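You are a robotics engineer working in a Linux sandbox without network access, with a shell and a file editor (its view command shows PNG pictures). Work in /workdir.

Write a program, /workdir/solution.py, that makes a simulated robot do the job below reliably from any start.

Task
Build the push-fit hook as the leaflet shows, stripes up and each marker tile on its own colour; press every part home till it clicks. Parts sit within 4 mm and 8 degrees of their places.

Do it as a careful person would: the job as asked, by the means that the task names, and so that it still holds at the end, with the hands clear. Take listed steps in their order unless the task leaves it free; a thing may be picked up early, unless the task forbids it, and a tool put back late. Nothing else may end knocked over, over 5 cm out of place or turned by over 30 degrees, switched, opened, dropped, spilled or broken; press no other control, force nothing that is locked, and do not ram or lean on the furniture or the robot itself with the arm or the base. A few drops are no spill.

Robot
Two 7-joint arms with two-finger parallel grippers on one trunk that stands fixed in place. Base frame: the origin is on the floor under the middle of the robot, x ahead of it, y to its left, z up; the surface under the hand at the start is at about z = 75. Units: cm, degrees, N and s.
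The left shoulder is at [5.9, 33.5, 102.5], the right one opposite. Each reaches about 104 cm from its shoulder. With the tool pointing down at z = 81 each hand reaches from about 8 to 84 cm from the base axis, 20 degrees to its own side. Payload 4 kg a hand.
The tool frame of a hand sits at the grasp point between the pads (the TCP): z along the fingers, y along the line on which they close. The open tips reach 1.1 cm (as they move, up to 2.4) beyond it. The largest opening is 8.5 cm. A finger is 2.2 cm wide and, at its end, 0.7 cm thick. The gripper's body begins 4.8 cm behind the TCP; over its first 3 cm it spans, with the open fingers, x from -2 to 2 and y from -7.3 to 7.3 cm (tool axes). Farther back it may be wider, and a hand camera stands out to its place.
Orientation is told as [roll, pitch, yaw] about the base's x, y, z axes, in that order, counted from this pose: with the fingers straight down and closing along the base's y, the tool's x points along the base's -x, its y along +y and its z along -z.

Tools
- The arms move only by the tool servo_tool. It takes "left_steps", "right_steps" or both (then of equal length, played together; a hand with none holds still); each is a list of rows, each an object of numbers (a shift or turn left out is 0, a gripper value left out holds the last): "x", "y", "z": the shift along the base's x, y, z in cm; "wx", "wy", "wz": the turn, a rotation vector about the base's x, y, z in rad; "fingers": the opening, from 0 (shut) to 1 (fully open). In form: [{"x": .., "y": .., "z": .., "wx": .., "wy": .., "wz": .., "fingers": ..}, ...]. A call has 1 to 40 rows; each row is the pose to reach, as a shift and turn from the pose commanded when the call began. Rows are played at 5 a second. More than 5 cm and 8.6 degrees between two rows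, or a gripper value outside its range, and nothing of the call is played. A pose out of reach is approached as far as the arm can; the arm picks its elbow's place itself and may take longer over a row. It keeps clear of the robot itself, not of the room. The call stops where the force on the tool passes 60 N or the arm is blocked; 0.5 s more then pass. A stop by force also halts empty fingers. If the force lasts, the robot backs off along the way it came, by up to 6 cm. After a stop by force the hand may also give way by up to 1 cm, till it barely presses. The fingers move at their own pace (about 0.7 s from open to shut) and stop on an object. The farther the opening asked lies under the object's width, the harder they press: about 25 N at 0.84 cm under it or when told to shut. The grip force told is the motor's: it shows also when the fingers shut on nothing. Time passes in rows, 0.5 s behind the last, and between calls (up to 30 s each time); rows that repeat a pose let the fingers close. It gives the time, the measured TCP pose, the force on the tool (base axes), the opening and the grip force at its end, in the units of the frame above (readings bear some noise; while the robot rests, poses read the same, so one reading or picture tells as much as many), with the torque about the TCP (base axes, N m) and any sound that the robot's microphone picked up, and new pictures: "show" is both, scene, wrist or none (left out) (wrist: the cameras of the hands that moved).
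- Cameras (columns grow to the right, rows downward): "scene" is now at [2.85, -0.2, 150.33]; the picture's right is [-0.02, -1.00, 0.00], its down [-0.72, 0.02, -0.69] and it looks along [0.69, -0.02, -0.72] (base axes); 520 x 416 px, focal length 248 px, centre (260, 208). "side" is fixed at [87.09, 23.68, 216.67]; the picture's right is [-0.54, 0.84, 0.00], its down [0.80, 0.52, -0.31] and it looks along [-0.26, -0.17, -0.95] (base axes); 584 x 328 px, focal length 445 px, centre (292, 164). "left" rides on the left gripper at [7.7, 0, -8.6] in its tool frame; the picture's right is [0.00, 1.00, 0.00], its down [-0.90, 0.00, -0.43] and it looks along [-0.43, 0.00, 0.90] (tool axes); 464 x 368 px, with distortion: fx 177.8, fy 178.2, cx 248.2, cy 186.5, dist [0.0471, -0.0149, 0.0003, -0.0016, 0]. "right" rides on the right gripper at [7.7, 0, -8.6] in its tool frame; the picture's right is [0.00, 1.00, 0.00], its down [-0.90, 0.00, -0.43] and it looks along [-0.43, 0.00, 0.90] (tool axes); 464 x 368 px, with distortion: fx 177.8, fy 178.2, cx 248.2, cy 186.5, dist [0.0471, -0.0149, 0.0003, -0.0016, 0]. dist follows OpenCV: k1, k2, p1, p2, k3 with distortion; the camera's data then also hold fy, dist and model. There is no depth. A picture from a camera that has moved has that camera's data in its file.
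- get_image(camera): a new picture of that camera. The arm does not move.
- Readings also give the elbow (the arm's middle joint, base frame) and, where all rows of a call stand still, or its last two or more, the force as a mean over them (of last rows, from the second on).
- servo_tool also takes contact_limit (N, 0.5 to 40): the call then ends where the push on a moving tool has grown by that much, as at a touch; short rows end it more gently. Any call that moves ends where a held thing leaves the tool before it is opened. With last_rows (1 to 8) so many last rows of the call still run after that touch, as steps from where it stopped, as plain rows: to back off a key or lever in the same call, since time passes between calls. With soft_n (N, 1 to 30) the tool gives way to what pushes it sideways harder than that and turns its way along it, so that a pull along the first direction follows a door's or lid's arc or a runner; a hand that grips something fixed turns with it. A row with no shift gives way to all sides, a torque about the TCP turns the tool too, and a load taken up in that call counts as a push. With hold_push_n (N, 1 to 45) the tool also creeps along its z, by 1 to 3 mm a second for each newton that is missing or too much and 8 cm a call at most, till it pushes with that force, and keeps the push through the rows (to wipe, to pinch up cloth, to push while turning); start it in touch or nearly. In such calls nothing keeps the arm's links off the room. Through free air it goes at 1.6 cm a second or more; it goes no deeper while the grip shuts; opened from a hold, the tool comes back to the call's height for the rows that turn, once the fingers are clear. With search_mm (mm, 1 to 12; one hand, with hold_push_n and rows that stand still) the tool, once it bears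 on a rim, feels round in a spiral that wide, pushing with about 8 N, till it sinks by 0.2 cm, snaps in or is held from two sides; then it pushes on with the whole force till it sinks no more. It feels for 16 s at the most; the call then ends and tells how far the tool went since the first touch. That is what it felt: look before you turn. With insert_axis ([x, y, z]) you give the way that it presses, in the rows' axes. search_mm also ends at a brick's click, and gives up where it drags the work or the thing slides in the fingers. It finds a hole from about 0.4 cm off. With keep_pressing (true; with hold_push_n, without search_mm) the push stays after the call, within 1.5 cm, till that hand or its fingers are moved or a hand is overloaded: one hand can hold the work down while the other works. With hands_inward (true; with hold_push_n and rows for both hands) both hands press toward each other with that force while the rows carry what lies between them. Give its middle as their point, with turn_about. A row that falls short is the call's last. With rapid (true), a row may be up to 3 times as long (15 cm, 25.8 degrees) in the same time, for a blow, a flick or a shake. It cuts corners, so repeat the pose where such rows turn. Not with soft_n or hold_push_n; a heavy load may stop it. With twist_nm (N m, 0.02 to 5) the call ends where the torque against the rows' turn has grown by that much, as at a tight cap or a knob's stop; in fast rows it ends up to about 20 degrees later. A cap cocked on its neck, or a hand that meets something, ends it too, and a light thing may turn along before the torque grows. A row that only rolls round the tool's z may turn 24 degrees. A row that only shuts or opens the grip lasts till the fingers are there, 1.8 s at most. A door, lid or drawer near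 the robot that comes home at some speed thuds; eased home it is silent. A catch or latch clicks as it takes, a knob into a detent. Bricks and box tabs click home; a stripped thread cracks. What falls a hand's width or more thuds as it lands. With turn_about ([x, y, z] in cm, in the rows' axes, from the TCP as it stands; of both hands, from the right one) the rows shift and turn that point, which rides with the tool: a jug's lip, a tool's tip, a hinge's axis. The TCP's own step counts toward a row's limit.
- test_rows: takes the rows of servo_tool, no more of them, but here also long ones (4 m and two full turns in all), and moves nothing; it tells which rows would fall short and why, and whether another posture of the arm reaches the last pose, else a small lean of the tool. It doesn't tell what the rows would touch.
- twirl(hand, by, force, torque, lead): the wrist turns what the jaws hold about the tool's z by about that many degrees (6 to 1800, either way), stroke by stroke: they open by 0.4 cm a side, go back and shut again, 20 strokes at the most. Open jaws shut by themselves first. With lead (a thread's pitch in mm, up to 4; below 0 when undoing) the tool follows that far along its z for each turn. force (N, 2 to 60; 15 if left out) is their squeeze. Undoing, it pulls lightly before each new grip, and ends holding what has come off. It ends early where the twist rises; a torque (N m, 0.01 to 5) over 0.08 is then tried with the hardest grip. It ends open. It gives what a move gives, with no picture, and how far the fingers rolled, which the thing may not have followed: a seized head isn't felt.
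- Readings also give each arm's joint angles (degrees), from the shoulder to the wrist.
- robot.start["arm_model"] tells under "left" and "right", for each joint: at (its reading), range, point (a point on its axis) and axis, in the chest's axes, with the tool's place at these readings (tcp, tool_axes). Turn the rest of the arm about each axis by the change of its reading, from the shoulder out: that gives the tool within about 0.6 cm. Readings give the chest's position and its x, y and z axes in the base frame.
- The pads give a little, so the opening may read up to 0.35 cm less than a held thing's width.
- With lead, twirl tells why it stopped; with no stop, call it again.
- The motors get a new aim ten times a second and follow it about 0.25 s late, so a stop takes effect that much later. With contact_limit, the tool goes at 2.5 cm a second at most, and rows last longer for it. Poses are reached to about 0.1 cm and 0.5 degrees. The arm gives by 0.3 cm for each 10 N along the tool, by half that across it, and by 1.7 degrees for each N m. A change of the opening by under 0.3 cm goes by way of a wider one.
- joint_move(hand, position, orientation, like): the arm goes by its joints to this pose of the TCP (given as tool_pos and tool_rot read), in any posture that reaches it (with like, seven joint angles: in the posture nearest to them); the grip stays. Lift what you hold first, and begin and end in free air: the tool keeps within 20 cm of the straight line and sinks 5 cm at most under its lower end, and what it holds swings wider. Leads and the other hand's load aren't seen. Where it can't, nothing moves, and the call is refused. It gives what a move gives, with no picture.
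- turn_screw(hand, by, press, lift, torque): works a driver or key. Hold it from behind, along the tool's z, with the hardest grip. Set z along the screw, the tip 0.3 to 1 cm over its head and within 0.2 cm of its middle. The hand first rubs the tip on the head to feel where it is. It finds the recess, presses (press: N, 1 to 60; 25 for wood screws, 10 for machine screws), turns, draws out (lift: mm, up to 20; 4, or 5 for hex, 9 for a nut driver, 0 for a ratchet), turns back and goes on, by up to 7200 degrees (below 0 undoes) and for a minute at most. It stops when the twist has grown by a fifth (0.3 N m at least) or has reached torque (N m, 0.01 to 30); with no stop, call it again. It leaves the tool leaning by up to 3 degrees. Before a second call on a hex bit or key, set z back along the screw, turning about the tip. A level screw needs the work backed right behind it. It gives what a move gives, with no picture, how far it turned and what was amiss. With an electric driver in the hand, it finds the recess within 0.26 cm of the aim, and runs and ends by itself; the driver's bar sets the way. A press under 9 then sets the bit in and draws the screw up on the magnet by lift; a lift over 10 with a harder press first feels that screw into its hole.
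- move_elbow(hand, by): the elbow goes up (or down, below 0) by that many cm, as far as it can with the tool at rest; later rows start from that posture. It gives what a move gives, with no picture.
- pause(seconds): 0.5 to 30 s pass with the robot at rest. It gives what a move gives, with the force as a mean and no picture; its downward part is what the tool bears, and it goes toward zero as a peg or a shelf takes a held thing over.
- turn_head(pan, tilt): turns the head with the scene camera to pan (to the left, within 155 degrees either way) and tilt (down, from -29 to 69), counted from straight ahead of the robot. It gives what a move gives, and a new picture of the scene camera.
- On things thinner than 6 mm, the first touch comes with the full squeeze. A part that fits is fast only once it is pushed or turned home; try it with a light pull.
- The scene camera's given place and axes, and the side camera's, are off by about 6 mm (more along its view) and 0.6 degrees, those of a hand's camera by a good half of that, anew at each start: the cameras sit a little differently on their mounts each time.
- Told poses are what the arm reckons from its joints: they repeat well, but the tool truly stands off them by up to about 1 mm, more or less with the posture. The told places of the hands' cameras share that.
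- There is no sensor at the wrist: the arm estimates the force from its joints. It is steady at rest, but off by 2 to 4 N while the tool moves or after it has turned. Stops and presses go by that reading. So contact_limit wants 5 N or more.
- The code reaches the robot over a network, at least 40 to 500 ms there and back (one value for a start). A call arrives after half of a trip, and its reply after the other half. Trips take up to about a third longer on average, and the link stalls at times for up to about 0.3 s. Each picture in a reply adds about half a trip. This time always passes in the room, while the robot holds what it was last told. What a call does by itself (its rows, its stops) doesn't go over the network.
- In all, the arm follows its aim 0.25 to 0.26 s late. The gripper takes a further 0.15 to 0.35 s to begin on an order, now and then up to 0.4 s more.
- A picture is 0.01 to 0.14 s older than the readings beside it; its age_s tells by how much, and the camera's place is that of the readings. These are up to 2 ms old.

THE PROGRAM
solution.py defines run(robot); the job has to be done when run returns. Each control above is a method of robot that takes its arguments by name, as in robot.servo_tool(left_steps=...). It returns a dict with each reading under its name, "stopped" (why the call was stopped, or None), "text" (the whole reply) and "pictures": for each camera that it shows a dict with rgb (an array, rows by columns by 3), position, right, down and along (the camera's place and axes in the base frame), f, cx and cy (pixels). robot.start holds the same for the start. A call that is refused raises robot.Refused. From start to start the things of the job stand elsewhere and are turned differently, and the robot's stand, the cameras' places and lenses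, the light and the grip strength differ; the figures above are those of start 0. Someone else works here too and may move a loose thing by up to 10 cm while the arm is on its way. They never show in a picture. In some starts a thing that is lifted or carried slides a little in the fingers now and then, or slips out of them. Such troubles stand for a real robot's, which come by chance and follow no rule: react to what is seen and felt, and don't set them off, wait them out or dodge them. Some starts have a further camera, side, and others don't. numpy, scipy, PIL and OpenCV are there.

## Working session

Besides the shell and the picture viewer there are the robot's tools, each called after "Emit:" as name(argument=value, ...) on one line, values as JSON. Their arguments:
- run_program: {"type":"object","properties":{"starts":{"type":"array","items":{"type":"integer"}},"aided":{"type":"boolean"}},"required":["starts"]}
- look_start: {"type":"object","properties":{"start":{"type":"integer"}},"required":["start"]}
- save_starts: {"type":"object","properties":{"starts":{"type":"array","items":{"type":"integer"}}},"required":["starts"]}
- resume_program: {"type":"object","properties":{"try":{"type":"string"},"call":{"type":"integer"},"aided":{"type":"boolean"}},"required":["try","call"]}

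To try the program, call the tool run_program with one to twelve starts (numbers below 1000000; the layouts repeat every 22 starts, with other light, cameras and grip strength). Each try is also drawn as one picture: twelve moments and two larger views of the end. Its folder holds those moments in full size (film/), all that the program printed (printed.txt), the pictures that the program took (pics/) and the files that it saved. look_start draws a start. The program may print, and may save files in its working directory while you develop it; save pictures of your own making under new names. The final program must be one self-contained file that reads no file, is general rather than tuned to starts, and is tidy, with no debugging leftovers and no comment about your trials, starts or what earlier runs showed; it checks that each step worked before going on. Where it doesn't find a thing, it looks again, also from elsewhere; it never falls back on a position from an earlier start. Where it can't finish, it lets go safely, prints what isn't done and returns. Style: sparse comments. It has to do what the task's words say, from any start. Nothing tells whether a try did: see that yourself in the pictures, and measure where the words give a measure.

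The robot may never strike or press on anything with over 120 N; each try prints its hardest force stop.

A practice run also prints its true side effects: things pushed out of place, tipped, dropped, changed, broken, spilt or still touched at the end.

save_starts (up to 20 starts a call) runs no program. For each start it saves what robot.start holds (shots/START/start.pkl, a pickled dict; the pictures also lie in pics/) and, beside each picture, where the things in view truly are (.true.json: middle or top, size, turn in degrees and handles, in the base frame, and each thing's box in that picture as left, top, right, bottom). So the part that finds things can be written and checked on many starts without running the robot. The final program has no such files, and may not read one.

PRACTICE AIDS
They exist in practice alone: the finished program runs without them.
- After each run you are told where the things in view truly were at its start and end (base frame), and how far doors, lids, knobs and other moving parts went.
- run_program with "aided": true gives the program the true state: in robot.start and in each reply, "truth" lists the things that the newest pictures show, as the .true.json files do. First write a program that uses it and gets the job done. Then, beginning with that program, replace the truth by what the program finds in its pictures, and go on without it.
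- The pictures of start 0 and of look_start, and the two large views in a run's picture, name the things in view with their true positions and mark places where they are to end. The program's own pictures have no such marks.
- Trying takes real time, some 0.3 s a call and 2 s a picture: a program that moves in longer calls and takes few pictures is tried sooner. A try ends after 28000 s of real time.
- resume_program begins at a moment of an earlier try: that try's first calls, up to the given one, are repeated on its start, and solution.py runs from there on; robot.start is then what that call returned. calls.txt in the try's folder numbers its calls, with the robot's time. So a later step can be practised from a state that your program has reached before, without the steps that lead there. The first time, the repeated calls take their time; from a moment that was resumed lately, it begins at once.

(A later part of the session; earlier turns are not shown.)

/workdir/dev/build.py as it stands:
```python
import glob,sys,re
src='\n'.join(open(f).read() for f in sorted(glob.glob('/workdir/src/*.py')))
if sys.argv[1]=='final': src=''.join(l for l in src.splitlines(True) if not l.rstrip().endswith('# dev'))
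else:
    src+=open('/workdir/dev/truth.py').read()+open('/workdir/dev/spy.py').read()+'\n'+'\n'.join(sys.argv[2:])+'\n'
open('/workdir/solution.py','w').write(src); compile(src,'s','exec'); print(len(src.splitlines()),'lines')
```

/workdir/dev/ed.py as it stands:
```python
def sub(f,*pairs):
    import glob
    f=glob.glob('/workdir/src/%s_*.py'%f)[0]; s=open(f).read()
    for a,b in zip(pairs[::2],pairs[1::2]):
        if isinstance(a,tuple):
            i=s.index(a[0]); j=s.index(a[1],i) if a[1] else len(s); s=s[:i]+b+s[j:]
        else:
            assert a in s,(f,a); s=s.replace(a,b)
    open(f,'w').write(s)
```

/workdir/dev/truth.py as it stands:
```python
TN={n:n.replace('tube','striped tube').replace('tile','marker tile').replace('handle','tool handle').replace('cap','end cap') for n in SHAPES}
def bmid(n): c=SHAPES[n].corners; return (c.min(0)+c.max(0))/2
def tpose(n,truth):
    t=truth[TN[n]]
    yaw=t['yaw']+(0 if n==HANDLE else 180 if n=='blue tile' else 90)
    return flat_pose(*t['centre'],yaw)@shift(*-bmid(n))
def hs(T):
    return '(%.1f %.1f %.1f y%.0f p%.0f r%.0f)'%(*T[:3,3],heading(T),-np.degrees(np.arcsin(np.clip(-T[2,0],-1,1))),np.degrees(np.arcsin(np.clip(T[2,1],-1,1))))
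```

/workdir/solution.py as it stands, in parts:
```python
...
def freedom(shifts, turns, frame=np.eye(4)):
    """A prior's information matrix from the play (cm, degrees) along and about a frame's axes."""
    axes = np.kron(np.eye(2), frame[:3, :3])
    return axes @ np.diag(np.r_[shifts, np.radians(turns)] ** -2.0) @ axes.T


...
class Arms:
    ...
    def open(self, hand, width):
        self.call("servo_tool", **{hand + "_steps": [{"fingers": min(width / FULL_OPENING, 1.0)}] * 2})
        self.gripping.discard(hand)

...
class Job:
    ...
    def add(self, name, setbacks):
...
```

```bash
cd /workdir && cat src/i_job.py
```

```text
# ---------------------------------------------------------------- the job

ATTEMPTS = 8


class Job:
    def __init__(self, robot):
        self.arms, self.scene = Arms(robot), Scene()
        self.eyes = Eyes(self.arms, self.scene)
        self.built, self.to_come = [HANDLE], list(SHAPES)[1:]
        self.site = None
        self.held = {}  # for a gripping hand, the part and its pose in the hand's frame

    def build(self):
        setbacks, surveyed = 0, False
        while self.to_come:
            name = self.to_come[0]
            try:
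                if not surveyed:
                    self.eyes.survey(name, wide=setbacks > 1)
                    surveyed = True
                self.add(name, setbacks)
                setbacks = 0
            except Setback as setback:
                print(f"{name}: {setback}")
                note("SETBACK", name, str(setback))  # dev
                setbacks, surveyed = setbacks + 1, False
                if setbacks == ATTEMPTS:
                    raise
                self.let_go()

    def add(self, name, setbacks):
        scene = self.scene
        note("=====", name)  # dev
        for needed in (HANDLE, name):
            if needed not in scene.poses:
                raise Setback(f"the {needed} was not found")
        if not self.is_entered(name):
            self.lay_out_work(name)
            if name in TILES:
                self.read_tile(name)
                self.bring(name, [scene.poses[HANDLE] @ PLACES[name]], self.insert_tile)
            else:
                self.bring(name, [scene.poses[HANDLE] @ staged(name)], self.set_down)
        if name not in TILES:
            self.join(name, 1.7 + 0.2 * min(setbacks, 4))
        elif not self.arms.clicked:
            self.press_tile(name)
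        self.check_seat(name)
        scene.merge(name)
        self.built.append(self.to_come.pop(0))
        self.arms.clicked = False

    def is_entered(self, name):
        """Whether a part already lies on the way into its place."""
        offset = inv(self.scene.poses[HANDLE] @ PLACES[name]) @ self.scene.poses[name]
        x, y, z = offset[:3, 3]
        if name in TILES:
            return np.hypot(x, y) < 0.5 and z < PEG - 0.4 and abs(heading(offset)) < 6 and tilt_of(offset) < 15
        return -RUN_UP - 0.6 < x < 0.4 and np.hypot(y, z) < 0.6 and apart(offset, np.eye(4))[1] < 8

    def check_seat(self, name):
        """Looks at a part that has clicked, from the hand that hovers over it."""
        scene = self.scene
        seat = scene.poses[HANDLE] @ PLACES[name]
        view = self.arms.look(min(HANDS, key=lambda hand: apart(self.arms.pose(hand), seat @ shift(-2))[0]))
        scene.poses[name] = seat
        self.eyes.track(HANDLE, [view])
        scene.poses[name] = seat = scene.poses[HANDLE] @ PLACES[name]
        self.eyes.track(name, [view])
        distance, angle = apart(scene.poses[name], seat)
        if distance > 0.4 or angle > 8:
            raise Setback(f"it sits {distance:.1f} cm and {angle:.0f} degrees off its place")

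    def lay_out_work(self, name):
        """Sees that the work lies where the part can be joined, with no loose part in the way."""
        scene, work = self.scene, self.scene.poses[HANDLE]
        in_place = self.site is not None and apart(work, self.site)[0] < 3 and apart(work, self.site)[1] < 8
        if in_place and scene.has_room(work, [name]):
            self.clear(apply(work, working_zone(self.built + [name])), name)
            return
        self.site = scene.plan_site(self.built, self.to_come)
        note("site", self.site)  # dev
        self.clear(self.zone, None)
        self.bring(HANDLE, [self.site], self.set_down)

    @property
    def zone(self):
        return apply(self.site, working_zone(SHAPES))

    def clear(self, zone, spared):
        scene = self.scene
        for name in [name for name in scene.poses if name not in (HANDLE, spared)]:
            corners = apply(scene.poses[name], scene.shapes[name].corners)
            if floor_at(scene.middle(name), scene.trays) == TABLE and cKDTree(zone[:, :2]).query(corners[:, :2])[0].min() < 1.5:
                self.examine(name)
                self.stand_aside(name)

    def stand_aside(self, name):
        spot = self.scene.spare_spot(name, self.zone, self.scene.middle(name))
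        self.bring(name, [resting_pose(SHAPES[name], turn(Z, yaw), spot) for yaw in range(0, 360, 30)], self.set_down)

    def examine(self, name):
        if not self.eyes.inspect(name, self.scene.middle(name)):
            raise Setback(f"the {name} is not where it was")

    def read_tile(self, name):
        for _ in range(3):
            self.examine(name)
            if self.scene.marker_read[name]:
                return
            self.stand_aside(name)
        raise Setback(f"the marker of the {name} cannot be read")

    def bring(self, name, goals, finish):
        """Takes a part to one of the goals, if need be by way of the table to turn it or change hands."""
        for _ in range(6):
            hand, grasp, target = self.scene.plan_carry(name, goals, self.zone, self.arms.detour)
            note("carry", name, hand, self.scene.poses[name] @ self.scene.grasps(name).poses[grasp], target @ self.scene.grasps(name).poses[grasp])  # dev
            self.arms.make_way(hand, *(T @ self.scene.grasps(name).poses[grasp] for T in (self.scene.poses[name], target)))
            if self.eyes.track(name, [self.hover(hand, name, grasp)]):
                self.take(hand, name, grasp)
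                self.carry(hand, target)
                if any(target is goal for goal in goals):
                    finish(hand, target)
                    return
                self.set_down(hand, target)
                self.examine(name)
        raise Setback(f"the {name} does not get to its place")

    def hover(self, hand, name, grasp):
        """Brings the opened hand over a grasp and takes a picture."""
        grasps = self.scene.grasps(name)
        above = shift(z=HOVER) @ self.scene.poses[name] @ grasps.poses[grasp]
        self.arms.travel(hand, above, grasps.widths[grasp] + 2 * grasps.plays[grasp])
        return self.arms.look(hand)

    def take(self, hand, name, grasp):
        arms, grasps = self.arms, self.scene.grasps(name)
        goal = self.scene.poses[name] @ grasps.poses[grasp]
        arms.follow({hand: [shift(z=HOVER - 1.5) @ goal, goal]}, contact_limit=8)
        if apart(arms.pose(hand), goal)[0] > 0.3:
            raise Setback(f"the {hand} hand met something on its way down to the {name}")
        arms.grip(hand, grasps.widths[grasp])
        self.held[hand] = name, inv(grasps.poses[grasp])

    def carry(self, hand, target):
        """Lifts the held part clear of what lies on its way and stops over the target."""
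        arms, scene, width, (name, held) = self.arms, self.scene, self.arms.width(hand), self.held[hand]
        path = sweep(hand, arms.pose(hand), target @ inv(held))
        body = np.vstack([apply(held, scene.shapes[name].corners), hand_points(width)[::3]])
        swept, obstacles = np.vstack([apply(T, body)[:, :2] for T in path]), scene.obstacles(name)
        level = obstacles[cKDTree(swept).query(obstacles[:, :2])[0] < 3, 2].max(initial=TABLE + 1) + 2.0
        path = [shift(z=max(level - apply(T, body)[:, 2].min(), 2.0)) @ T for T in path]
        arms.move(hand, path[0], speed=8)
        arms.check_grip(hand, width)
        arms.move(hand, *path[1:])
        arms.check_grip(hand, width)

    def look_in_hand(self, hand):
        view = self.arms.look(hand)
        self.held[hand] = self.held[hand][0], self.eyes.in_hand(hand, *self.held[hand], view)
        return view

    def set_down(self, hand, target):
        self.look_in_hand(hand)
        arms, width, (name, held) = self.arms, self.arms.width(hand), self.held[hand]
        goal = target @ inv(held)
        arms.move(hand, at_height(goal, max(arms.pose(hand)[2, 3], goal[2, 3] + 1)))
        left = arms.feel(hand, shift(z=-0.15) @ goal, 7)
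        note("set down", left)  # dev
        arms.check_grip(hand, width)
        self.release(hand)
        self.scene.poses[name] = target
        if left > 1.0:
            self.examine(name)

    def release(self, *hands):
        arms = self.arms
        for hand in hands:
            if hand in self.held:
                name, held = self.held.pop(hand)
                self.scene.poses[name] = arms.pose(hand) @ held
            arms.open(hand, arms.width(hand) + 2 * PLAY)
        if HANDLE in self.scene.poses:
            work = self.scene.poses[HANDLE]
            if tilt_of(work) < 10:
                self.scene.poses[HANDLE] = flat_pose(*work[:2, 3], TABLE + HALF, heading(work))
        arms.follow({hand: [shift(z=HOVER) @ arms.pose(hand)] for hand in hands}, speed=10)

    def let_go(self):
        """Puts down what is carried, opens the hands and raises them."""
        arms = self.arms
        for hand, (name, held) in self.held.items():
            height = apply(arms.pose(hand) @ held, self.scene.shapes[name].corners)[:, 2].min() - TABLE
            if arms.width(hand) > 0.5 and height > 0.4:
                arms.feel(hand, shift(z=-height) @ arms.pose(hand), 7)
        if arms.gripping:
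            self.release(*arms.gripping)
        low = [hand for hand in HANDS if arms.pose(hand)[2, 3] < TRANSIT - 1]
        if low:
            arms.follow({hand: [at_height(arms.pose(hand), TRANSIT)] for hand in low})

    def join(self, name, margin):
        """One hand holds the work while the other slides the part's plug home and tries it with a light pull."""
        arms, scene = self.arms, self.scene
        holder, hold, pusher, push = scene.plan_join(name, margin, arms.detour)
        note("join", holder, scene.poses[HANDLE] @ scene.grasps(HANDLE).poses[hold], scene.poses[name] @ scene.grasps(name).poses[push])  # dev
        self.eyes.track(HANDLE, [self.hover(holder, HANDLE, hold)])
        self.take(holder, HANDLE, hold)
        view = self.hover(pusher, name, push)
        self.eyes.track(name, [view])
        self.eyes.track(HANDLE, [view])
        self.take(pusher, name, push)
        T = arms.pose(pusher) @ self.held[pusher][1]
        T = flat_pose(*T[:2, 3], TABLE + HALF, heading(T))
        quality, seen = refine(SHAPES[name], T, [arms.look(pusher)], scene.solids(name), GRIPPED, SPANS[3:])
        note("gripped", quality, (inv(T) @ seen)[:3, 3], check=(name, seen))  # dev
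        held = inv(arms.pose(pusher)) @ (seen if quality > GOOD_FIT else T)
        self.held = {pusher: (name, held), holder: (HANDLE, inv(arms.pose(holder)) @ scene.poses[HANDLE])}
        seat = scene.poses[HANDLE] @ PLACES[name]

        def gap():
            return -(inv(arms.pose(holder) @ self.held[holder][1] @ PLACES[name]) @ arms.pose(pusher) @ held)[0, 3]

        def advance(distance, **options):
            arms.follow({pusher: [shift(*distance * seat[:3, 0]) @ arms.pose(pusher)]}, 2.5, **options)
            note("advance", distance, gap(), arms.clicked, *(np.dot(arms.state[h + "_wrist_force"], seat[:3, 0]) for h in (pusher, holder)))  # dev

        for sideways, up in ((0, 0), (0.15, 0), (-0.15, 0), (0, 0.12), (0.3, 0), (-0.3, 0)):
            if gap() > PLUG - 0.7:
                arms.move(pusher, seat @ shift(-PLUG - 0.4, sideways, up) @ inv(held), speed=3)
                advance(PLUG - 0.2, contact_limit=9)
        if gap() > PLUG - 0.7:
            raise Setback("the plug does not enter the socket")
        overshoot = -gap()
        for stroke in (gap() + 1.0, 0.7, 0.7, 0.7, 0.7):
            if not arms.clicked:
                advance(stroke)
                overshoot += stroke
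        advance(-max(overshoot, 0) - 0.7)
        if not arms.clicked or gap() > 0.55:
            arms.clicked = False
            advance(gap() - RUN_UP, contact_limit=9)
            raise Setback("the joint did not click home")
        self.release(pusher, holder)

    def aim_tile(self, hand, target):
        """The hand's pose with the held tile seated, from one picture of the tile and its boss."""
        arms, scene, (name, held) = self.arms, self.scene, self.held[hand]
        goal = target @ inv(held)
        arms.move(hand, shift(*-1.2 * goal[:2, 0], PEG + 2.0) @ goal)
        view, host = self.look_in_hand(hand), TILES[name][0]
        scene.poses[name] = arms.pose(hand) @ self.held[hand][1]
        self.eyes.track(HANDLE, [view])
        around = [s for part in self.built if part != host for s in SHAPES[part].solids_at(scene.poses[HANDLE] @ PLACES[part])]
        _, T = refine(SHAPES[host], scene.poses[HANDLE] @ PLACES[host], [view], around + scene.solids(HANDLE), GRIPPED, SPANS[4:])
        note("host", _, (T - scene.poses[HANDLE] @ PLACES[host])[:3, 3] @ goal[:3, :3])  # dev
        return T @ inv(PLACES[host]) @ PLACES[name] @ inv(self.held[hand][1])

    def insert_tile(self, hand, target):
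        arms, width = self.arms, self.arms.width(hand)

        def height():
            note("peg", (arms.pose(hand) - goal)[:3, 3] @ goal[:3, :3], arms.clicked, np.array(arms.state[hand + "_wrist_force"]))  # dev
            return arms.pose(hand)[2, 3] - goal[2, 3]

        for _ in range(3):
            goal = self.aim_tile(hand, target)
            arms.settle(hand, shift(z=PEG + 0.4) @ goal)
            arms.feel(hand, shift(z=PEG - 0.6) @ goal, 6, 1.0)
            if height() > PEG - 0.45:
                arms.call("servo_tool", **{hand + "_steps": [{}] * 5}, hold_push_n=10, search_mm=4, insert_axis=[0, 0, -1])
                note("search", arms.state["text"].split("\n")[-2:])  # dev
            arms.check_grip(hand, width)
            if arms.clicked or height() < PEG - 0.55:
                break
            arms.move(hand, shift(z=1.0) @ arms.pose(hand), speed=5)
        else:
            raise Setback("the peg does not enter its hole")
        for stroke in (height() + 0.3, 0.3):
            if not arms.clicked:
                arms.feel(hand, shift(z=-stroke) @ arms.pose(hand), 15, 1.5)
        height()  # dev
        self.release(hand)

    def press_tile(self, name):
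        """Presses a tile that stands in its hole with the closed fingertips."""
        arms, top, options = self.arms, (self.scene.poses[HANDLE] @ PLACES[name])[:3, 3] + 0.6 * Z, []
        for hand, yaw, pitch in itertools.product(HANDS, range(0, 360, 30), (0, 15)):
            T = hand_pose(top, yaw, pitch) @ shift(z=-finger_reach(0))
            gap = self.scene.gap_to_leaflet(apply(T, OPEN_HAND)).min()
            options.append((strain(hand, T) + closeness(gap, 2, 6) + pitch / 5 + arms.detour(hand, T) / 200, hand, T))
        _, hand, T = min(options, key=lambda option: option[0])
        arms.travel(hand, shift(z=3) @ T, 0.3)
        for force in (12, 25):
            if not arms.clicked:
                arms.feel(hand, shift(z=-1.0) @ T, force, 1.5)
        arms.follow({hand: [shift(z=HOVER) @ T]}, 10)
        arms.open(hand, 5.0)
        if not arms.clicked:
            raise Setback("the tile did not click home")


def run(robot):
    robot = Spy(robot)  # dev
    job = Job(robot)
    robot.job = job  # dev
    try:
        job.build()
    except Setback:
        print("Not fitted:", ", ".join(job.to_come))
    job.let_go()
    robot.finish()  # dev
```

```bash
cd /workdir && export OMP_NUM_THREADS=1 && python - <<'E'
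import sys; sys.path.insert(0,'dev')
from ed import sub
sub('c','LOOSE = freedom(','GRIPPED = freedom((1, 1, 0.002), (0.02, 0.02, 0.15))\nLOOSE = freedom(')
E
cat > dev/undef.py <<'E'
import ast,builtins,sys,symtable
src=open('/workdir/solution.py').read()
top=symtable.symtable(src,'s','exec')
G={s.get_name() for s in top.get_symbols() if s.is_assigned() or s.is_imported() or s.is_namespace()}
used=set()
def walk(t):
    for s in t.get_symbols():
        if s.is_referenced() and (s.is_global() or t is top):
            used.add(s.get_name())
            if s.get_name() not in G and not hasattr(builtins,s.get_name()): print('undefined',s.get_name(),'in',t.get_name())
    for c in t.get_children(): walk(c)
walk(top)
print('unused globals',G-used)
tree=ast.parse(src)
defs={n.name for c in ast.walk(tree) if isinstance(c,ast.ClassDef) for n in c.body if isinstance(n,ast.FunctionDef)}
attrs={n.attr for n in ast.walk(tree) if isinstance(n,ast.Attribute)}
print('unused methods',defs-attrs)
stored={n.attr for n in ast.walk(tree) if isinstance(n,ast.Attribute) and isinstance(n.ctx,ast.Store)}
own={n.attr for n in ast.walk(tree) if isinstance(n,ast.Attribute) and ast.unparse(n.value) in ('self','arms','scene','self.arms','self.scene','self.eyes','job','view','shape','grasps')}
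print('unknown attrs',own-defs-stored)
E
python dev/build.py dev ATTEMPTS=4 && python dev/undef.py
```

```text
1736 lines
unused globals {'run'}
unused methods {'__getattr__', '__init__'}
unknown attrs set()
```

Emit:
run_program(starts=[1,2,3,9,15,21], aided=true)

```text
start 1: the program ran to its end; ended at 685 s after 318 calls; force stops 0; side effects: none; picture: runs/009_start1/film.png
truly, at the start (base frame, cm): tool handle middle [47.6, -10.0, 76.4], turned 123.0 degrees; orange striped tube middle [71.2, 40.4, 76.8], turned -88.0 degrees; red tee middle [73.0, -30.4, 77.5], turned -90.0 degrees; purple striped tube middle [72.4, 34.1, 76.8], turned -88.0 degrees; green elbow middle [73.1, -42.5, 77.5], turned -90.0 degrees; teal striped tube middle [73.6, 27.7, 76.8], turned -88.0 degrees; blue tee middle [63.5, -30.4, 77.5], turned -90.0 degrees; black elbow middle [63.6, -42.5, 76.8], turned -90.0 degrees; yellow striped tube middle [61.5, 27.4, 76.8], turned -88.0 degrees; orange tip middle [60.9, 33.8, 76.8], turned -88.0 degrees; grey end cap middle [59.6, 40.1, 76.8], turned -88.0 degrees; red marker tile middle [59.0, -54.3, 76.2], turned -155.0 degrees; green marker tile middle [60.2, -23.7, 76.2], turned -131.0 degrees; blue marker tile middle [50.7, -53.6, 76.2], turned 103.0 degrees
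truly, at the end (base frame, cm): tool handle middle [51.5, 16.8, 76.4], turned 120.0 degrees; orange striped tube middle [55.9, 9.2, 76.4], turned 30.0 degrees; red tee middle [59.5, 3.1, 77.1], turned 30.0 degrees; purple striped tube middle [72.4, 34.1, 76.8], turned -88.0 degrees; green elbow middle [73.1, -42.5, 77.5], turned -90.0 degrees; teal striped tube middle [73.6, 27.7, 76.8], turned -88.0 degrees; blue tee middle [63.5, -30.4, 77.5], turned -90.0 degrees; black elbow middle [63.6, -42.5, 76.8], turned -90.0 degrees; yellow striped tube middle [61.5, 27.4, 76.8], turned -88.0 degrees; orange tip middle [60.9, 33.8, 76.8], turned -88.0 degrees; grey end cap middle [59.6, 40.1, 76.8], turned -88.0 degrees; red marker tile middle [59.0, -54.3, 76.2], turned -155.0 degrees; green marker tile middle [60.2, -23.7, 76.2], turned -131.0 degrees; blue marker tile middle [50.7, -53.6, 76.2], turned 103.0 degrees; fittings tray middle [66.0, -37.0, 75.9], turned -90.0 degrees; tube tray middle [66.9, 33.9, 75.6], turned -88.0 degrees
truly, parts that move: table scale tare button slides from 0 (shut) to 2 (open) mm: -0 at the start, -0 to -0 on the way, -0 at the end
orange tube: the orange tube is not where it was
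orange tube: the handle is not where it was
red tee: the handle is not where it was
red tee: the red tee is not where it was
red tee: the red tee was not found
red tee: the red tee was not found
Not fitted: red tee, purple tube, green elbow, teal tube, blue tee, black elbow, yellow tube, orange tip, grey cap, blue tile, green tile, red tile
calls 318 clock 685 cpu 93 wall 809

start 2: the program ran to its end; ended at 662 s after 323 calls; force stops 0; side effects: none; picture: runs/009_start2/film.png
truly, at the start (base frame, cm): tool handle middle [55.8, -19.8, 76.4], turned 69.0 degrees; orange striped tube middle [65.0, 41.0, 76.8], turned -87.0 degrees; red tee middle [68.0, -30.4, 77.5], turned -90.0 degrees; purple striped tube middle [66.3, 34.7, 76.8], turned -87.0 degrees; green elbow middle [68.1, -42.5, 77.5], turned -90.0 degrees; teal striped tube middle [67.7, 28.3, 76.8], turned -87.0 degrees; blue tee middle [58.5, -30.4, 77.5], turned -90.0 degrees; black elbow middle [58.6, -42.5, 76.8], turned -90.0 degrees; yellow striped tube middle [55.6, 27.7, 76.8], turned -87.0 degrees; orange tip middle [54.8, 34.1, 76.8], turned -87.0 degrees; grey end cap middle [53.4, 40.4, 76.8], turned -87.0 degrees; red marker tile middle [49.2, -16.0, 76.2], turned -53.0 degrees; green marker tile middle [54.0, -53.2, 76.2], turned 102.0 degrees; blue marker tile middle [42.9, -10.9, 76.2], turned 57.0 degrees; fittings tray middle [61.0, -37.0, 75.9], turned -90.0 degrees
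truly, at the end (base frame, cm): tool handle middle [37.4, 22.8, 76.4], turned 134.0 degrees; orange striped tube middle [43.7, 16.4, 76.4], turned 44.0 degrees; red tee middle [48.8, 11.2, 77.1], turned 45.0 degrees; purple striped tube middle [65.7, 35.7, 76.8], turned -92.0 degrees; green elbow middle [68.1, -42.5, 77.5], turned -90.0 degrees; teal striped tube middle [66.5, 29.2, 76.8], turned -92.0 degrees; blue tee middle [58.5, -30.4, 77.5], turned -90.0 degrees; black elbow middle [58.6, -42.5, 76.8], turned -90.0 degrees; yellow striped tube middle [54.5, 29.7, 76.8], turned -92.0 degrees; orange tip middle [54.2, 36.1, 76.8], turned -92.0 degrees; grey end cap middle [53.3, 42.5, 76.8], turned -92.0 degrees; red marker tile middle [42.4, -27.3, 76.2], turned -60.0 degrees; green marker tile middle [54.0, -53.2, 76.2], turned 102.0 degrees; blue marker tile middle [42.8, 3.1, 76.2], turned 60.0 degrees; tube tray middle [60.2, 35.9, 75.6], turned -92.0 degrees; table scale tare button middle [64.4, 57.0, 76.9], slid to -0.0 (shut 0.0, open 0.2)
truly, parts that move: table scale tare button slides from 0 (shut) to 2 (open) mm: -0 at the start, -0 to -0 on the way, -0 at the end
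red tee: the red tee is not where it was
red tee: the red tee was not found
red tee: the red tee is not where it was
red tee: the red tee is not where it was
Not fitted: red tee, purple tube, green elbow, teal tube, blue tee, black elbow, yellow tube, orange tip, grey cap, blue tile, green tile, red tile
calls 323 clock 662 cpu 179 wall 863

start 3: the program ran to its end; ended at 858 s after 352 calls; force stops 0; side effects: none; picture: runs/009_start3/film.png
truly, at the start (base frame, cm): tool handle middle [48.4, 4.9, 76.4], turned 35.0 degrees; orange striped tube middle [63.2, 31.0, 76.8], turned -109.0 degrees; red tee middle [63.0, -35.4, 77.5], turned -90.0 degrees; purple striped tube middle [62.1, 24.6, 76.8], turned -109.0 degrees; green elbow middle [63.1, -47.5, 77.5], turned -90.0 degrees; teal striped tube middle [61.0, 18.3, 76.8], turned -109.0 degrees; blue tee middle [53.5, -35.4, 77.5], turned -90.0 degrees; black elbow middle [53.6, -47.5, 76.8], turned -90.0 degrees; yellow striped tube middle [49.6, 22.1, 76.8], turned -109.0 degrees; orange tip middle [51.2, 28.3, 76.8], turned -109.0 degrees; grey end cap middle [52.2, 34.8, 76.8], turned -109.0 degrees; red marker tile middle [48.7, -26.5, 76.2], turned 71.0 degrees; green marker tile middle [41.0, -15.4, 76.2], turned -25.0 degrees; blue marker tile middle [43.3, -54.5, 76.0], turned -20.0 degrees; tube tray middle [56.9, 26.4, 75.6], turned -109.0 degrees; fittings tray middle [56.0, -42.0, 75.9], turned -90.0 degrees
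truly, at the end (base frame, cm): tool handle middle [41.2, 8.7, 76.4], turned 120.0 degrees; orange striped tube middle [47.5, -1.9, 76.4], turned 31.0 degrees; red tee middle [51.1, -7.9, 77.1], turned 31.0 degrees; purple striped tube middle [62.1, 24.6, 76.8], turned -109.0 degrees; green elbow middle [63.1, -47.5, 77.5], turned -90.0 degrees; teal striped tube middle [61.0, 18.3, 76.8], turned -109.0 degrees; blue tee middle [53.5, -35.4, 77.5], turned -90.0 degrees; black elbow middle [53.6, -47.5, 76.8], turned -90.0 degrees; yellow striped tube middle [49.6, 22.1, 76.8], turned -109.0 degrees; orange tip middle [51.2, 28.3, 76.8], turned -109.0 degrees; grey end cap middle [52.2, 34.8, 76.8], turned -109.0 degrees; red marker tile middle [37.0, -36.5, 76.2], turned 60.0 degrees; green marker tile middle [37.0, -5.4, 76.2], turned -30.0 degrees; blue marker tile middle [43.3, -54.5, 76.0], turned -20.0 degrees; table scale tare button middle [59.4, 52.0, 76.9], slid to -0.0 (shut 0.0, open 0.2); tube tray middle [56.9, 26.4, 75.6], turned -109.0 degrees
truly, parts that move: table scale tare button slides from 0 (shut) to 2 (open) mm: -0 at the start, -0 to -0 on the way, -0 at the end
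red tee: the joint did not click home
red tee: the joint did not click home
red tee: the joint did not click home
red tee: the red tee is not where it was
Not fitted: red tee, purple tube, green elbow, teal tube, blue tee, black elbow, yellow tube, orange tip, grey cap, blue tile, green tile, red tile
calls 352 clock 858 cpu 146 wall 1035

start 9: the program ran to its end; ended at 683 s after 383 calls; force stops 0; side effects: none; picture: runs/009_start9/film.png
truly, at the start (base frame, cm): tool handle middle [58.9, -0.3, 76.4], turned 124.0 degrees; orange striped tube middle [71.3, 40.7, 76.8], turned -96.0 degrees; red tee middle [73.0, -30.4, 77.5], turned -90.0 degrees; purple striped tube middle [71.7, 34.2, 76.8], turned -96.0 degrees; green elbow middle [73.1, -42.5, 77.5], turned -90.0 degrees; teal striped tube middle [72.0, 27.7, 76.8], turned -96.0 degrees; blue tee middle [63.5, -30.4, 77.5], turned -90.0 degrees; black elbow middle [63.6, -42.5, 76.8], turned -90.0 degrees; yellow striped tube middle [60.0, 29.0, 76.8], turned -96.0 degrees; orange tip middle [60.2, 35.4, 76.8], turned -96.0 degrees; grey end cap middle [59.7, 41.9, 76.8], turned -96.0 degrees; red marker tile middle [54.7, -43.5, 76.6], turned -76.0 degrees; green marker tile middle [55.7, -16.0, 76.2], turned -145.0 degrees; blue marker tile middle [49.9, -29.7, 76.2], turned -31.0 degrees; tube tray middle [66.1, 34.8, 75.6], turned -96.0 degrees
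truly, at the end (base frame, cm): tool handle middle [62.9, 11.9, 76.4], turned 90.0 degrees; orange striped tube middle [63.0, 3.2, 76.4], turned 0.0 degrees; red tee middle [63.0, -3.9, 77.1], turned 0.0 degrees; purple striped tube middle [71.7, 34.2, 76.8], turned -96.0 degrees; green elbow middle [73.3, -35.2, 77.5], turned -80.0 degrees; teal striped tube middle [72.0, 27.7, 76.8], turned -96.0 degrees; blue tee middle [61.8, -24.9, 77.5], turned -80.0 degrees; black elbow middle [64.0, -36.8, 76.8], turned -80.0 degrees; yellow striped tube middle [60.0, 29.0, 76.8], turned -96.0 degrees; orange tip middle [60.2, 35.4, 76.8], turned -96.0 degrees; grey end cap middle [59.7, 41.9, 76.8], turned -96.0 degrees; red marker tile middle [55.4, -39.4, 76.6], turned -66.0 degrees; green marker tile middle [48.5, 2.4, 76.2], turned -120.0 degrees; blue marker tile middle [49.9, -29.7, 76.2], turned -31.0 degrees; fittings tray middle [65.4, -30.9, 75.9], turned -80.0 degrees; tube tray middle [66.1, 34.8, 75.6], turned -96.0 degrees
truly, parts that move: table scale tare button slides from 0 (shut) to 2 (open) mm: -0 at the start, -0 to -0 on the way, -0 at the end
red tee: the red tee is not where it was
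red tee: the right hand stopped 6.2 cm and 145 degrees short of its goal
red tee: the red tee is not where it was
red tee: the red tee was not found
Not fitted: red tee, purple tube, green elbow, teal tube, blue tee, black elbow, yellow tube, orange tip, grey cap, blue tile, green tile, red tile
calls 383 clock 683 cpu 148 wall 903

start 15: the program ran to its end; ended at 480 s after 252 calls; force stops 0; side effects: none; picture: runs/009_start15/film.png
truly, at the start (base frame, cm): tool handle middle [57.2, -2.4, 76.4], turned -73.0 degrees; orange striped tube middle [71.2, 30.3, 76.8], turned -86.0 degrees; red tee middle [73.0, -40.4, 77.5], turned -90.0 degrees; purple striped tube middle [72.7, 24.0, 76.8], turned -86.0 degrees; green elbow middle [73.1, -52.5, 77.5], turned -90.0 degrees; teal striped tube middle [74.2, 17.6, 76.8], turned -86.0 degrees; blue tee middle [63.5, -40.4, 77.5], turned -90.0 degrees; black elbow middle [63.6, -52.5, 76.8], turned -90.0 degrees; yellow striped tube middle [62.2, 16.7, 76.8], turned -86.0 degrees; orange tip middle [61.2, 23.1, 76.8], turned -86.0 degrees; grey end cap middle [59.6, 29.4, 76.8], turned -86.0 degrees; red marker tile middle [49.4, -45.3, 76.2], turned 165.0 degrees; green marker tile middle [62.1, -60.2, 76.4], turned 178.0 degrees; blue marker tile middle [52.4, -23.8, 76.2], turned -150.0 degrees; fittings tray middle [66.0, -47.0, 75.9], turned -90.0 degrees; tube tray middle [67.2, 23.5, 75.6], turned -86.0 degrees
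truly, at the end (base frame, cm): tool handle middle [51.7, 7.6, 76.4], turned 119.0 degrees; orange striped tube middle [56.0, 0.0, 76.4], turned 29.0 degrees; red tee middle [59.5, -6.2, 77.1], turned 29.0 degrees; purple striped tube middle [72.7, 24.0, 76.8], turned -86.0 degrees; green elbow middle [73.1, -52.5, 77.5], turned -90.0 degrees; teal striped tube middle [74.2, 17.6, 76.8], turned -86.0 degrees; blue tee middle [63.5, -40.4, 77.5], turned -90.0 degrees; black elbow middle [63.6, -52.5, 76.8], turned -90.0 degrees; yellow striped tube middle [62.2, 16.7, 76.8], turned -86.0 degrees; orange tip middle [61.2, 23.1, 76.8], turned -86.0 degrees; grey end cap middle [59.6, 29.4, 76.8], turned -86.0 degrees; red marker tile middle [49.4, -45.3, 76.2], turned 165.0 degrees; green marker tile middle [62.1, -60.2, 76.4], turned 178.0 degrees; blue marker tile middle [46.3, -36.9, 76.2], turned -150.0 degrees; table scale tare button middle [69.4, 47.0, 76.9], slid to -0.0 (shut 0.0, open 0.2); tube tray middle [67.2, 23.5, 75.6], turned -86.0 degrees
truly, parts that move: table scale tare button slides from 0 (shut) to 2 (open) mm: -0 at the start, -0 to -0 on the way, -0 at the end
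red tee: the red tee is not where it was
red tee: the red tee was not found
red tee: the red tee was not found
red tee: the red tee was not found
Not fitted: red tee, purple tube, green elbow, teal tube, blue tee, black elbow, yellow tube, orange tip, grey cap, blue tile, green tile, red tile
calls 252 clock 480 cpu 116 wall 617

start 21: the program ran to its end; ended at 893 s after 377 calls; force stops 0; side effects: none; picture: runs/009_start21/film.png
truly, at the start (base frame, cm): tool handle middle [58.9, -33.1, 76.4], turned 180.0 degrees; orange striped tube middle [66.8, 33.6, 76.8], turned -88.0 degrees; red tee middle [68.0, -40.4, 77.5], turned -90.0 degrees; purple striped tube middle [68.0, 27.2, 76.8], turned -88.0 degrees; green elbow middle [68.1, -52.5, 77.5], turned -90.0 degrees; teal striped tube middle [69.2, 20.9, 76.8], turned -88.0 degrees; blue tee middle [58.5, -40.4, 77.5], turned -90.0 degrees; black elbow middle [58.6, -52.5, 76.8], turned -90.0 degrees; yellow striped tube middle [57.1, 20.5, 76.8], turned -88.0 degrees; orange tip middle [56.4, 26.9, 76.8], turned -88.0 degrees; grey end cap middle [55.1, 33.2, 76.8], turned -88.0 degrees; red marker tile middle [45.0, -18.7, 76.2], turned -84.0 degrees; green marker tile middle [46.9, -60.5, 76.2], turned 5.0 degrees; blue marker tile middle [40.1, -32.6, 76.2], turned 118.0 degrees; fittings tray middle [61.0, -47.0, 75.9], turned -90.0 degrees; push-fit hook leaflet middle [84.9, -9.0, 88.3], turned -99.0 degrees
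truly, at the end (base frame, cm): tool handle middle [64.8, 1.4, 76.4], turned 80.0 degrees; orange striped tube middle [63.3, -7.2, 76.4], turned -10.0 degrees; red tee middle [62.1, -14.2, 77.1], turned -10.0 degrees; purple striped tube middle [67.9, 27.3, 76.8], turned -89.0 degrees; green elbow middle [68.1, -52.5, 77.5], turned -90.0 degrees; teal striped tube middle [69.0, 21.0, 76.8], turned -89.0 degrees; blue tee middle [58.5, -40.4, 77.5], turned -90.0 degrees; black elbow middle [58.6, -52.5, 76.8], turned -90.0 degrees; yellow striped tube middle [56.9, 20.8, 76.8], turned -89.0 degrees; orange tip middle [56.3, 27.1, 76.8], turned -89.0 degrees; grey end cap middle [55.1, 33.5, 76.8], turned -89.0 degrees; red marker tile middle [53.6, -3.4, 76.0], turned -28.0 degrees; green marker tile middle [46.9, -60.5, 76.2], turned 5.0 degrees; blue marker tile middle [40.1, -32.6, 76.2], turned 118.0 degrees; fittings tray middle [61.0, -47.0, 75.9], turned -90.0 degrees; push-fit hook leaflet middle [84.9, -9.0, 88.3], turned -99.0 degrees
truly, parts that move: table scale tare button slides from 0 (shut) to 2 (open) mm: -0 at the start, -0 to -0 on the way, -0 at the end
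orange tube: the right fingers are 0.0 cm apart instead of 2.8
red tee: the red tee is not where it was
red tee: the red tee was not found
red tee: the red tee is not where it was
red tee: the handle is not where it was
Not fitted: red tee, purple tube, green elbow, teal tube, blue tee, black elbow, yellow tube, orange tip, grey cap, blue tile, green tile, red tile
calls 377 clock 893 cpu 192 wall 1113
```

```bash
cd /workdir && cat runs/009_start1/out.txt | cut -c1-190
```

```text
[24 35s] calibrated left [0.83 0.86 0.83 0.82 0.78] [ 0.12 -0.1  -0.14]
[24 35s] calibrated right [0.84 0.83 0.79] [ 0.2  -0.15 -0.89]
[24 35s] sighting blue tile 0.50 (50.7 -53.7 76.8 y12 p-0 r0) ERR [-0.01 -0.14  0.  ] y89.0 t0/0
[32 54s] inspected blue tile 0.81 (50.7 -53.7 76.8 y13 p0 r-0) ERR [ 0.   -0.12  0.  ] y90.2 t0/0
[32 54s] sighting green tile 0.58 (60.2 -23.8 76.8 y49 p0 r0) ERR [ 0.03 -0.08 -0.  ] y89.9 t0/0
[40 68s] inspected green tile 0.80 (60.2 -23.8 76.8 y49 p-0 r-0) ERR [ 0.03 -0.11  0.  ] y89.5 t0/0
[40 68s] sighting red tile 0.75 (59.0 -54.4 76.8 y26 p-0 r-0) ERR [-0.01 -0.06  0.  ] y90.8 t0/0
[40 68s] sighting handle 0.72 (44.9 -5.8 76.4 y123 p0 r0) ERR [ 0.02 -0.04 -0.  ] y-0.3 t0/0
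[40 68s] sighting black elbow 0.76 (64.8 -43.7 76.8 y0 p0 r0) ERR [-0.06 -0.07 -0.  ] y0.0 t0/90
[40 68s] sighting grey cap 0.58 (59.4 40.2 76.8 y3 p-0 r0) ERR [-0.07  0.07  0.  ] y0.7 t0/90
[46 88s] inspected grey cap 0.65 (59.5 40.1 76.8 y2 p-0 r0) ERR [-0.05  0.05 -0.  ] y0.3 t0/90
[46 88s] ===== orange tube
[46 88s] site (49.0 21.0 76.4 y120 p0 r0)
[46 88s] carry handle right (47.6 -10.0 77.7 y-57 p0 r-0) (51.5 16.7 77.7 y-60 p0 r0)
[50 99s] tracked handle 0.88 [0.08 0.37] ERR [ 0.01 -0.1  -0.  ] y0.1 t0/0
[55 108s] in hand handle 0.93 0 [-0.1  -0.04  0.06] -0.40 ERR [ 0.07 -0.08  0.04] y0.1 t1/0
[57 113s] set down 0.22
[59 116s] carry orange tube left (70.8 40.5 78.4 y2 p-15 r0) (57.5 6.3 78.0 y120 p-15 r0)
[65 130s] tracked orange tube 0.01 [0.69 4.89] ERR [ 2.82  2.6  -0.  ] y0.7 t0/90
[65 130s] SETBACK orange tube the orange tube is not where it was
[89 170s] inspected orange tube 0.73 (72.1 37.2 76.8 y-4 p0 r0) ERR [-0.06 -0.01 -0.  ] y0.1 t0/90
[89 170s] ===== orange tube
[89 170s] carry orange tube left (66.0 37.6 78.1 y176 p0 r-0) (58.5 4.8 77.7 y-60 p-0 r0)
[91 173s] tracked orange tube 0.82 [0.05 0.08] ERR [-0.09 -0.05 -0.  ] y0.1 t0/90
[96 185s] in hand orange tube 0.83 0 [-0.08  0.02  0.06] -0.37 ERR [-0.   -0.06 -0.03] y-0.0 t0/89
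[98 190s] set down 0.22
[100 194s] join left (50.3 19.0 77.7 y120 p-0 r0) (59.9 2.3 78.0 y120 p-15 r-0)
[104 208s] tracked handle 0.88 [0.03 0.07] ERR [-0.09  0.06 -0.  ] y-0.1 t0/0
[109 224s] tracked orange tube 0.78 [0.08 0.01] ERR [ 0.02 -0.06 -0.  ] y-0.1 t0/90
[109 224s] tracked handle 0.35 [0.53 1.45] ERR [ 0.04 -0.41 -0.  ] y1.3 t0/0
[109 224s] SETBACK orange tube the handle is not where it was
[148 297s] inspected orange tube 0.82 (55.3 10.2 76.4 y120 p0 r0) ERR [ 0.01  0.02 -0.  ] y-0.2 t0/90
[148 297s] ===== orange tube
[148 297s] join left (49.7 20.0 77.7 y120 p0 r-0) (59.8 2.5 78.0 y120 p-15 r0)
[150 303s] tracked handle 0.92 [0.01 0.03] ERR [-0.08  0.04 -0.  ] y-0.0 t0/0
[155 316s] tracked orange tube 0.77 [0.09 0.02] ERR [ 0.03 -0.07 -0.  ] y-0.2 t0/90
[155 316s] tracked handle 0.65 [0.09 0.21] ERR [ 0.03 -0.03 -0.  ] y0.2 t0/0
[158 321s] gripped 0.66 [-0.08  0.01 -0.  ] ERR [ 0.09 -0.08 -0.  ] y-0.0 t0/90
[160 325s] advance 1.80 0.64 False -0.22 -0.03
[161 326s]   * servo_tool None snap
[161 326s] advance 1.64 0.12 True -6.56 4.56
[162 328s] advance -1.70 0.15 True 4.76 -3.26
[166 334s] tracked handle 0.66 [0.04 0.32] ERR [-0.   -0.05  0.  ] y0.5 t0/0
[166 334s] tracked orange tube 0.80 [0.07 0.34] ERR [ 0.06 -0.08 -0.  ] y0.1 t0/90
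[166 334s] ===== red tee
[166 334s] carry red tee right (72.9 -30.5 78.1 y180 p-0 r0) (60.9 0.7 77.7 y-60 p0 r-0)
[172 348s] tracked red tee 0.64 [0.02 0.37] ERR [-0.05 -0.08 -0.  ] y0.1 t0/90
[177 359s] in hand red tee 0.71 0 [-0.02 -0.05  0.  ] 0.72 ERR [ 0.02 -0.09  0.02] y0.3 t1/90
[179 365s] set down 0.21
[181 368s] join left (50.9 17.8 77.7 y120 p-0 r0) (62.1 -1.3 77.7 y120 p-0 r0)
[186 380s] tracked handle 0.88 [0.09 0.36] ERR [-0.02  0.02 -0.  ] y0.1 t0/0
[191 396s] tracked red tee 0.73 [0.07 0.3 ] ERR [ 0.01 -0.09 -0.  ] y-0.2 t0/90
[191 396s] tracked handle 0.00 [0.13 0.12] ERR [-0.04  0.15 -0.  ] y0.0 t0/0
[191 396s] SETBACK red tee the handle is not where it was
[218 456s] inspected red tee 0.79 (60.3 2.0 76.4 y121 p0 r0) ERR [-0.04  0.02 -0.  ] y-0.3 t0/90
[218 456s] ===== red tee
[218 456s] join left (50.8 17.9 77.7 y120 p-0 r-0) (62.1 -1.1 77.7 y121 p-0 r0)
[220 461s] tracked handle 0.88 [0.03 0.  ] ERR [-0.05  0.05 -0.  ] y0.2 t0/0
[225 479s] tracked red tee 0.75 [0.14 0.  ] ERR [ 0.01 -0.1  -0.  ] y-0.3 t0/90
[225 479s] tracked handle 0.64 [0.11 0.16] ERR [-0.06 -0.05 -0.  ] y0.4 t0/0
[228 484s] gripped 0.54 [ 0.02  0.03 -0.  ] ERR [-0.  -0.1 -0. ] y-0.4 t0/90
[230 488s] advance 1.80 0.67 False -0.09 -2.66
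[231 490s]   * servo_tool None snap
[231 490s] advance 1.67 0.10 True -7.11 4.23
[232 492s] advance -1.70 0.14 True 4.08 -4.00
[236 497s] tracked handle 0.88 [0.07 0.17] ERR [-0.05  0.01 -0.  ] y0.2 t0/0
[236 497s] tracked red tee 0.24 [0.13 0.01] ERR [-0.03 -0.08 -0.  ] y0.2 t0/90
[236 497s] SETBACK red tee the red tee is not where it was
[274 570s] inspected red tee 0.39 (59.0 3.9 76.4 y120 p0 r-0) ERR [ 0.16 -0.38 -0.  ] y0.2 t0/90
[274 570s] sighting red tee 0.30 (61.1 0.4 76.4 y-59 p0 r0) ERR [ 0.94 -1.57 -0.  ] y-179.4 t0/90
[280 592s] inspected red tee 0.29 (61.2 0.4 76.5 y121 p0 r-9) ERR [ 1.15 -1.56 -1.28] y0.6 t171/90
[280 592s] ===== red tee
[280 592s] SETBACK red tee the red tee was not found
[309 655s] sighting red tee 0.31 (61.1 0.4 76.4 y-59 p0 r0) ERR [ 0.93 -1.57 -0.  ] y-179.4 t0/90
[317 673s] inspected red tee 0.30 (61.1 0.3 76.4 y-60 p-0 r0) ERR [ 0.91 -1.66  0.  ] y-179.5 t0/90
[317 673s] ===== red tee
[317 673s] SETBACK red tee the red tee was not found
```

```bash
cd /workdir && cat dev/show.py dev/util.py
```

```text
from util import *
# show.py run:call[:k] ... draws the k-th logged fit at that call
I=[];L={}
for a in sys.argv[1:]:
    r,n,*k=a.split(':'); n=int(n); l=L.setdefault(r,None) or Log(r); L[r]=l
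    f=[f for f in l.fits if f[0]==n][int(k[0]) if k else -1]; name,T=f[2]; v=l.view(n); S=l.scene(n)
    c=apply(T,S.shapes[name].middle); s=5 if name!=HANDLE else 2
    I.append(draw(v,[(S.shapes[name],T,S.solids(name))],s,(c,200)))
mont(I,min(4,len(I)),'/workdir/tmp/a.png',1,False)
import sys,glob,pickle,time
sys.path.insert(0,'/workdir/dev')
from mont import mont
for f in sorted(glob.glob('/workdir/src/*.py')): exec(compile(open(f).read(),f,'exec'))
np.set_printoptions(suppress=True,precision=2,linewidth=200)
exec(open('/workdir/dev/truth.py').read())
def hpose(r,h):
    T=shift(*r[h+'_tool_pos']); T[:3,:3]=Rotation.from_euler('xyz',r[h+'_tool_rot'],degrees=True).as_matrix(); return T@TOOL_DOWN
def mkviews(log,mounts=None):
    mounts=mounts or {h:np.eye(4) for h in HANDS}; V=[]
    for l in log:
        r=l['read']
        v=View(l['pic'],mounts[l['cam']],[s for h in HANDS for s in hand_solids(hpose(r,h),r[h+'_gripper_width'])]); v.cam=l['cam']; v.tag=l['tag']; V.append(v)
    return V,mounts
def others(P,n): return [s for m in P if m!=n for s in SHAPES[m].solids_at(P[m])]
def draw(v,items,s=3,crop=None):
    I=cv2.resize(np.clip(v.rgb*200,0,255).astype(np.uint8),None,fx=s,fy=s,interpolation=cv2.INTER_CUBIC)
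    for shape,T,o in items:
        p,t,w=visible_edges(v,shape,T,o)
        for (x,y),ww in zip((v.project(apply(T,p))+.5)*s-.5,w): cv2.circle(I,(int(round(x)),int(round(y))),1 if s>2 else 0,(0,255,0) if ww>.5 else (255,0,255),-1)
    if crop is not None:
        c=((v.project(crop[0])+.5)*s).astype(int); r=crop[1]
        I=cv2.getRectSubPix(I,(2*r,2*r),(float(c[0]),float(c[1])))
    return I
def note(*a,**k): pass
class Log:
    def __init__(s,run):
        s.__dict__.update(pickle.load(open('/workdir/runs/%s/log.pkl'%run,'rb')))
    def view(s,n):
        p=s.pics[n]; r=p['read']
        v=View(dict(p['pic'],rgb=cv2.imdecode(p['png'],1)),s.mounts[p['cam']],[x for h in HANDS for x in hand_solids(hpose(r,h),min(8.5,max(0,r[h+'_gripper_width'])))])
        v.cam=p['cam']; v.hand=hpose(r,p['cam']); v.truth=p['truth']; v.poses=p['poses']; v.built=p['built']; return v
    def scene(s,n):
        S=Scene(); p=s.pics[n]
        for b in p['built'][1:]: S.merge(b)
        S.poses=dict(p['poses']); S.trays=s.trays; S.leaflet=s.leaflet; S.room=s.room; return S
```

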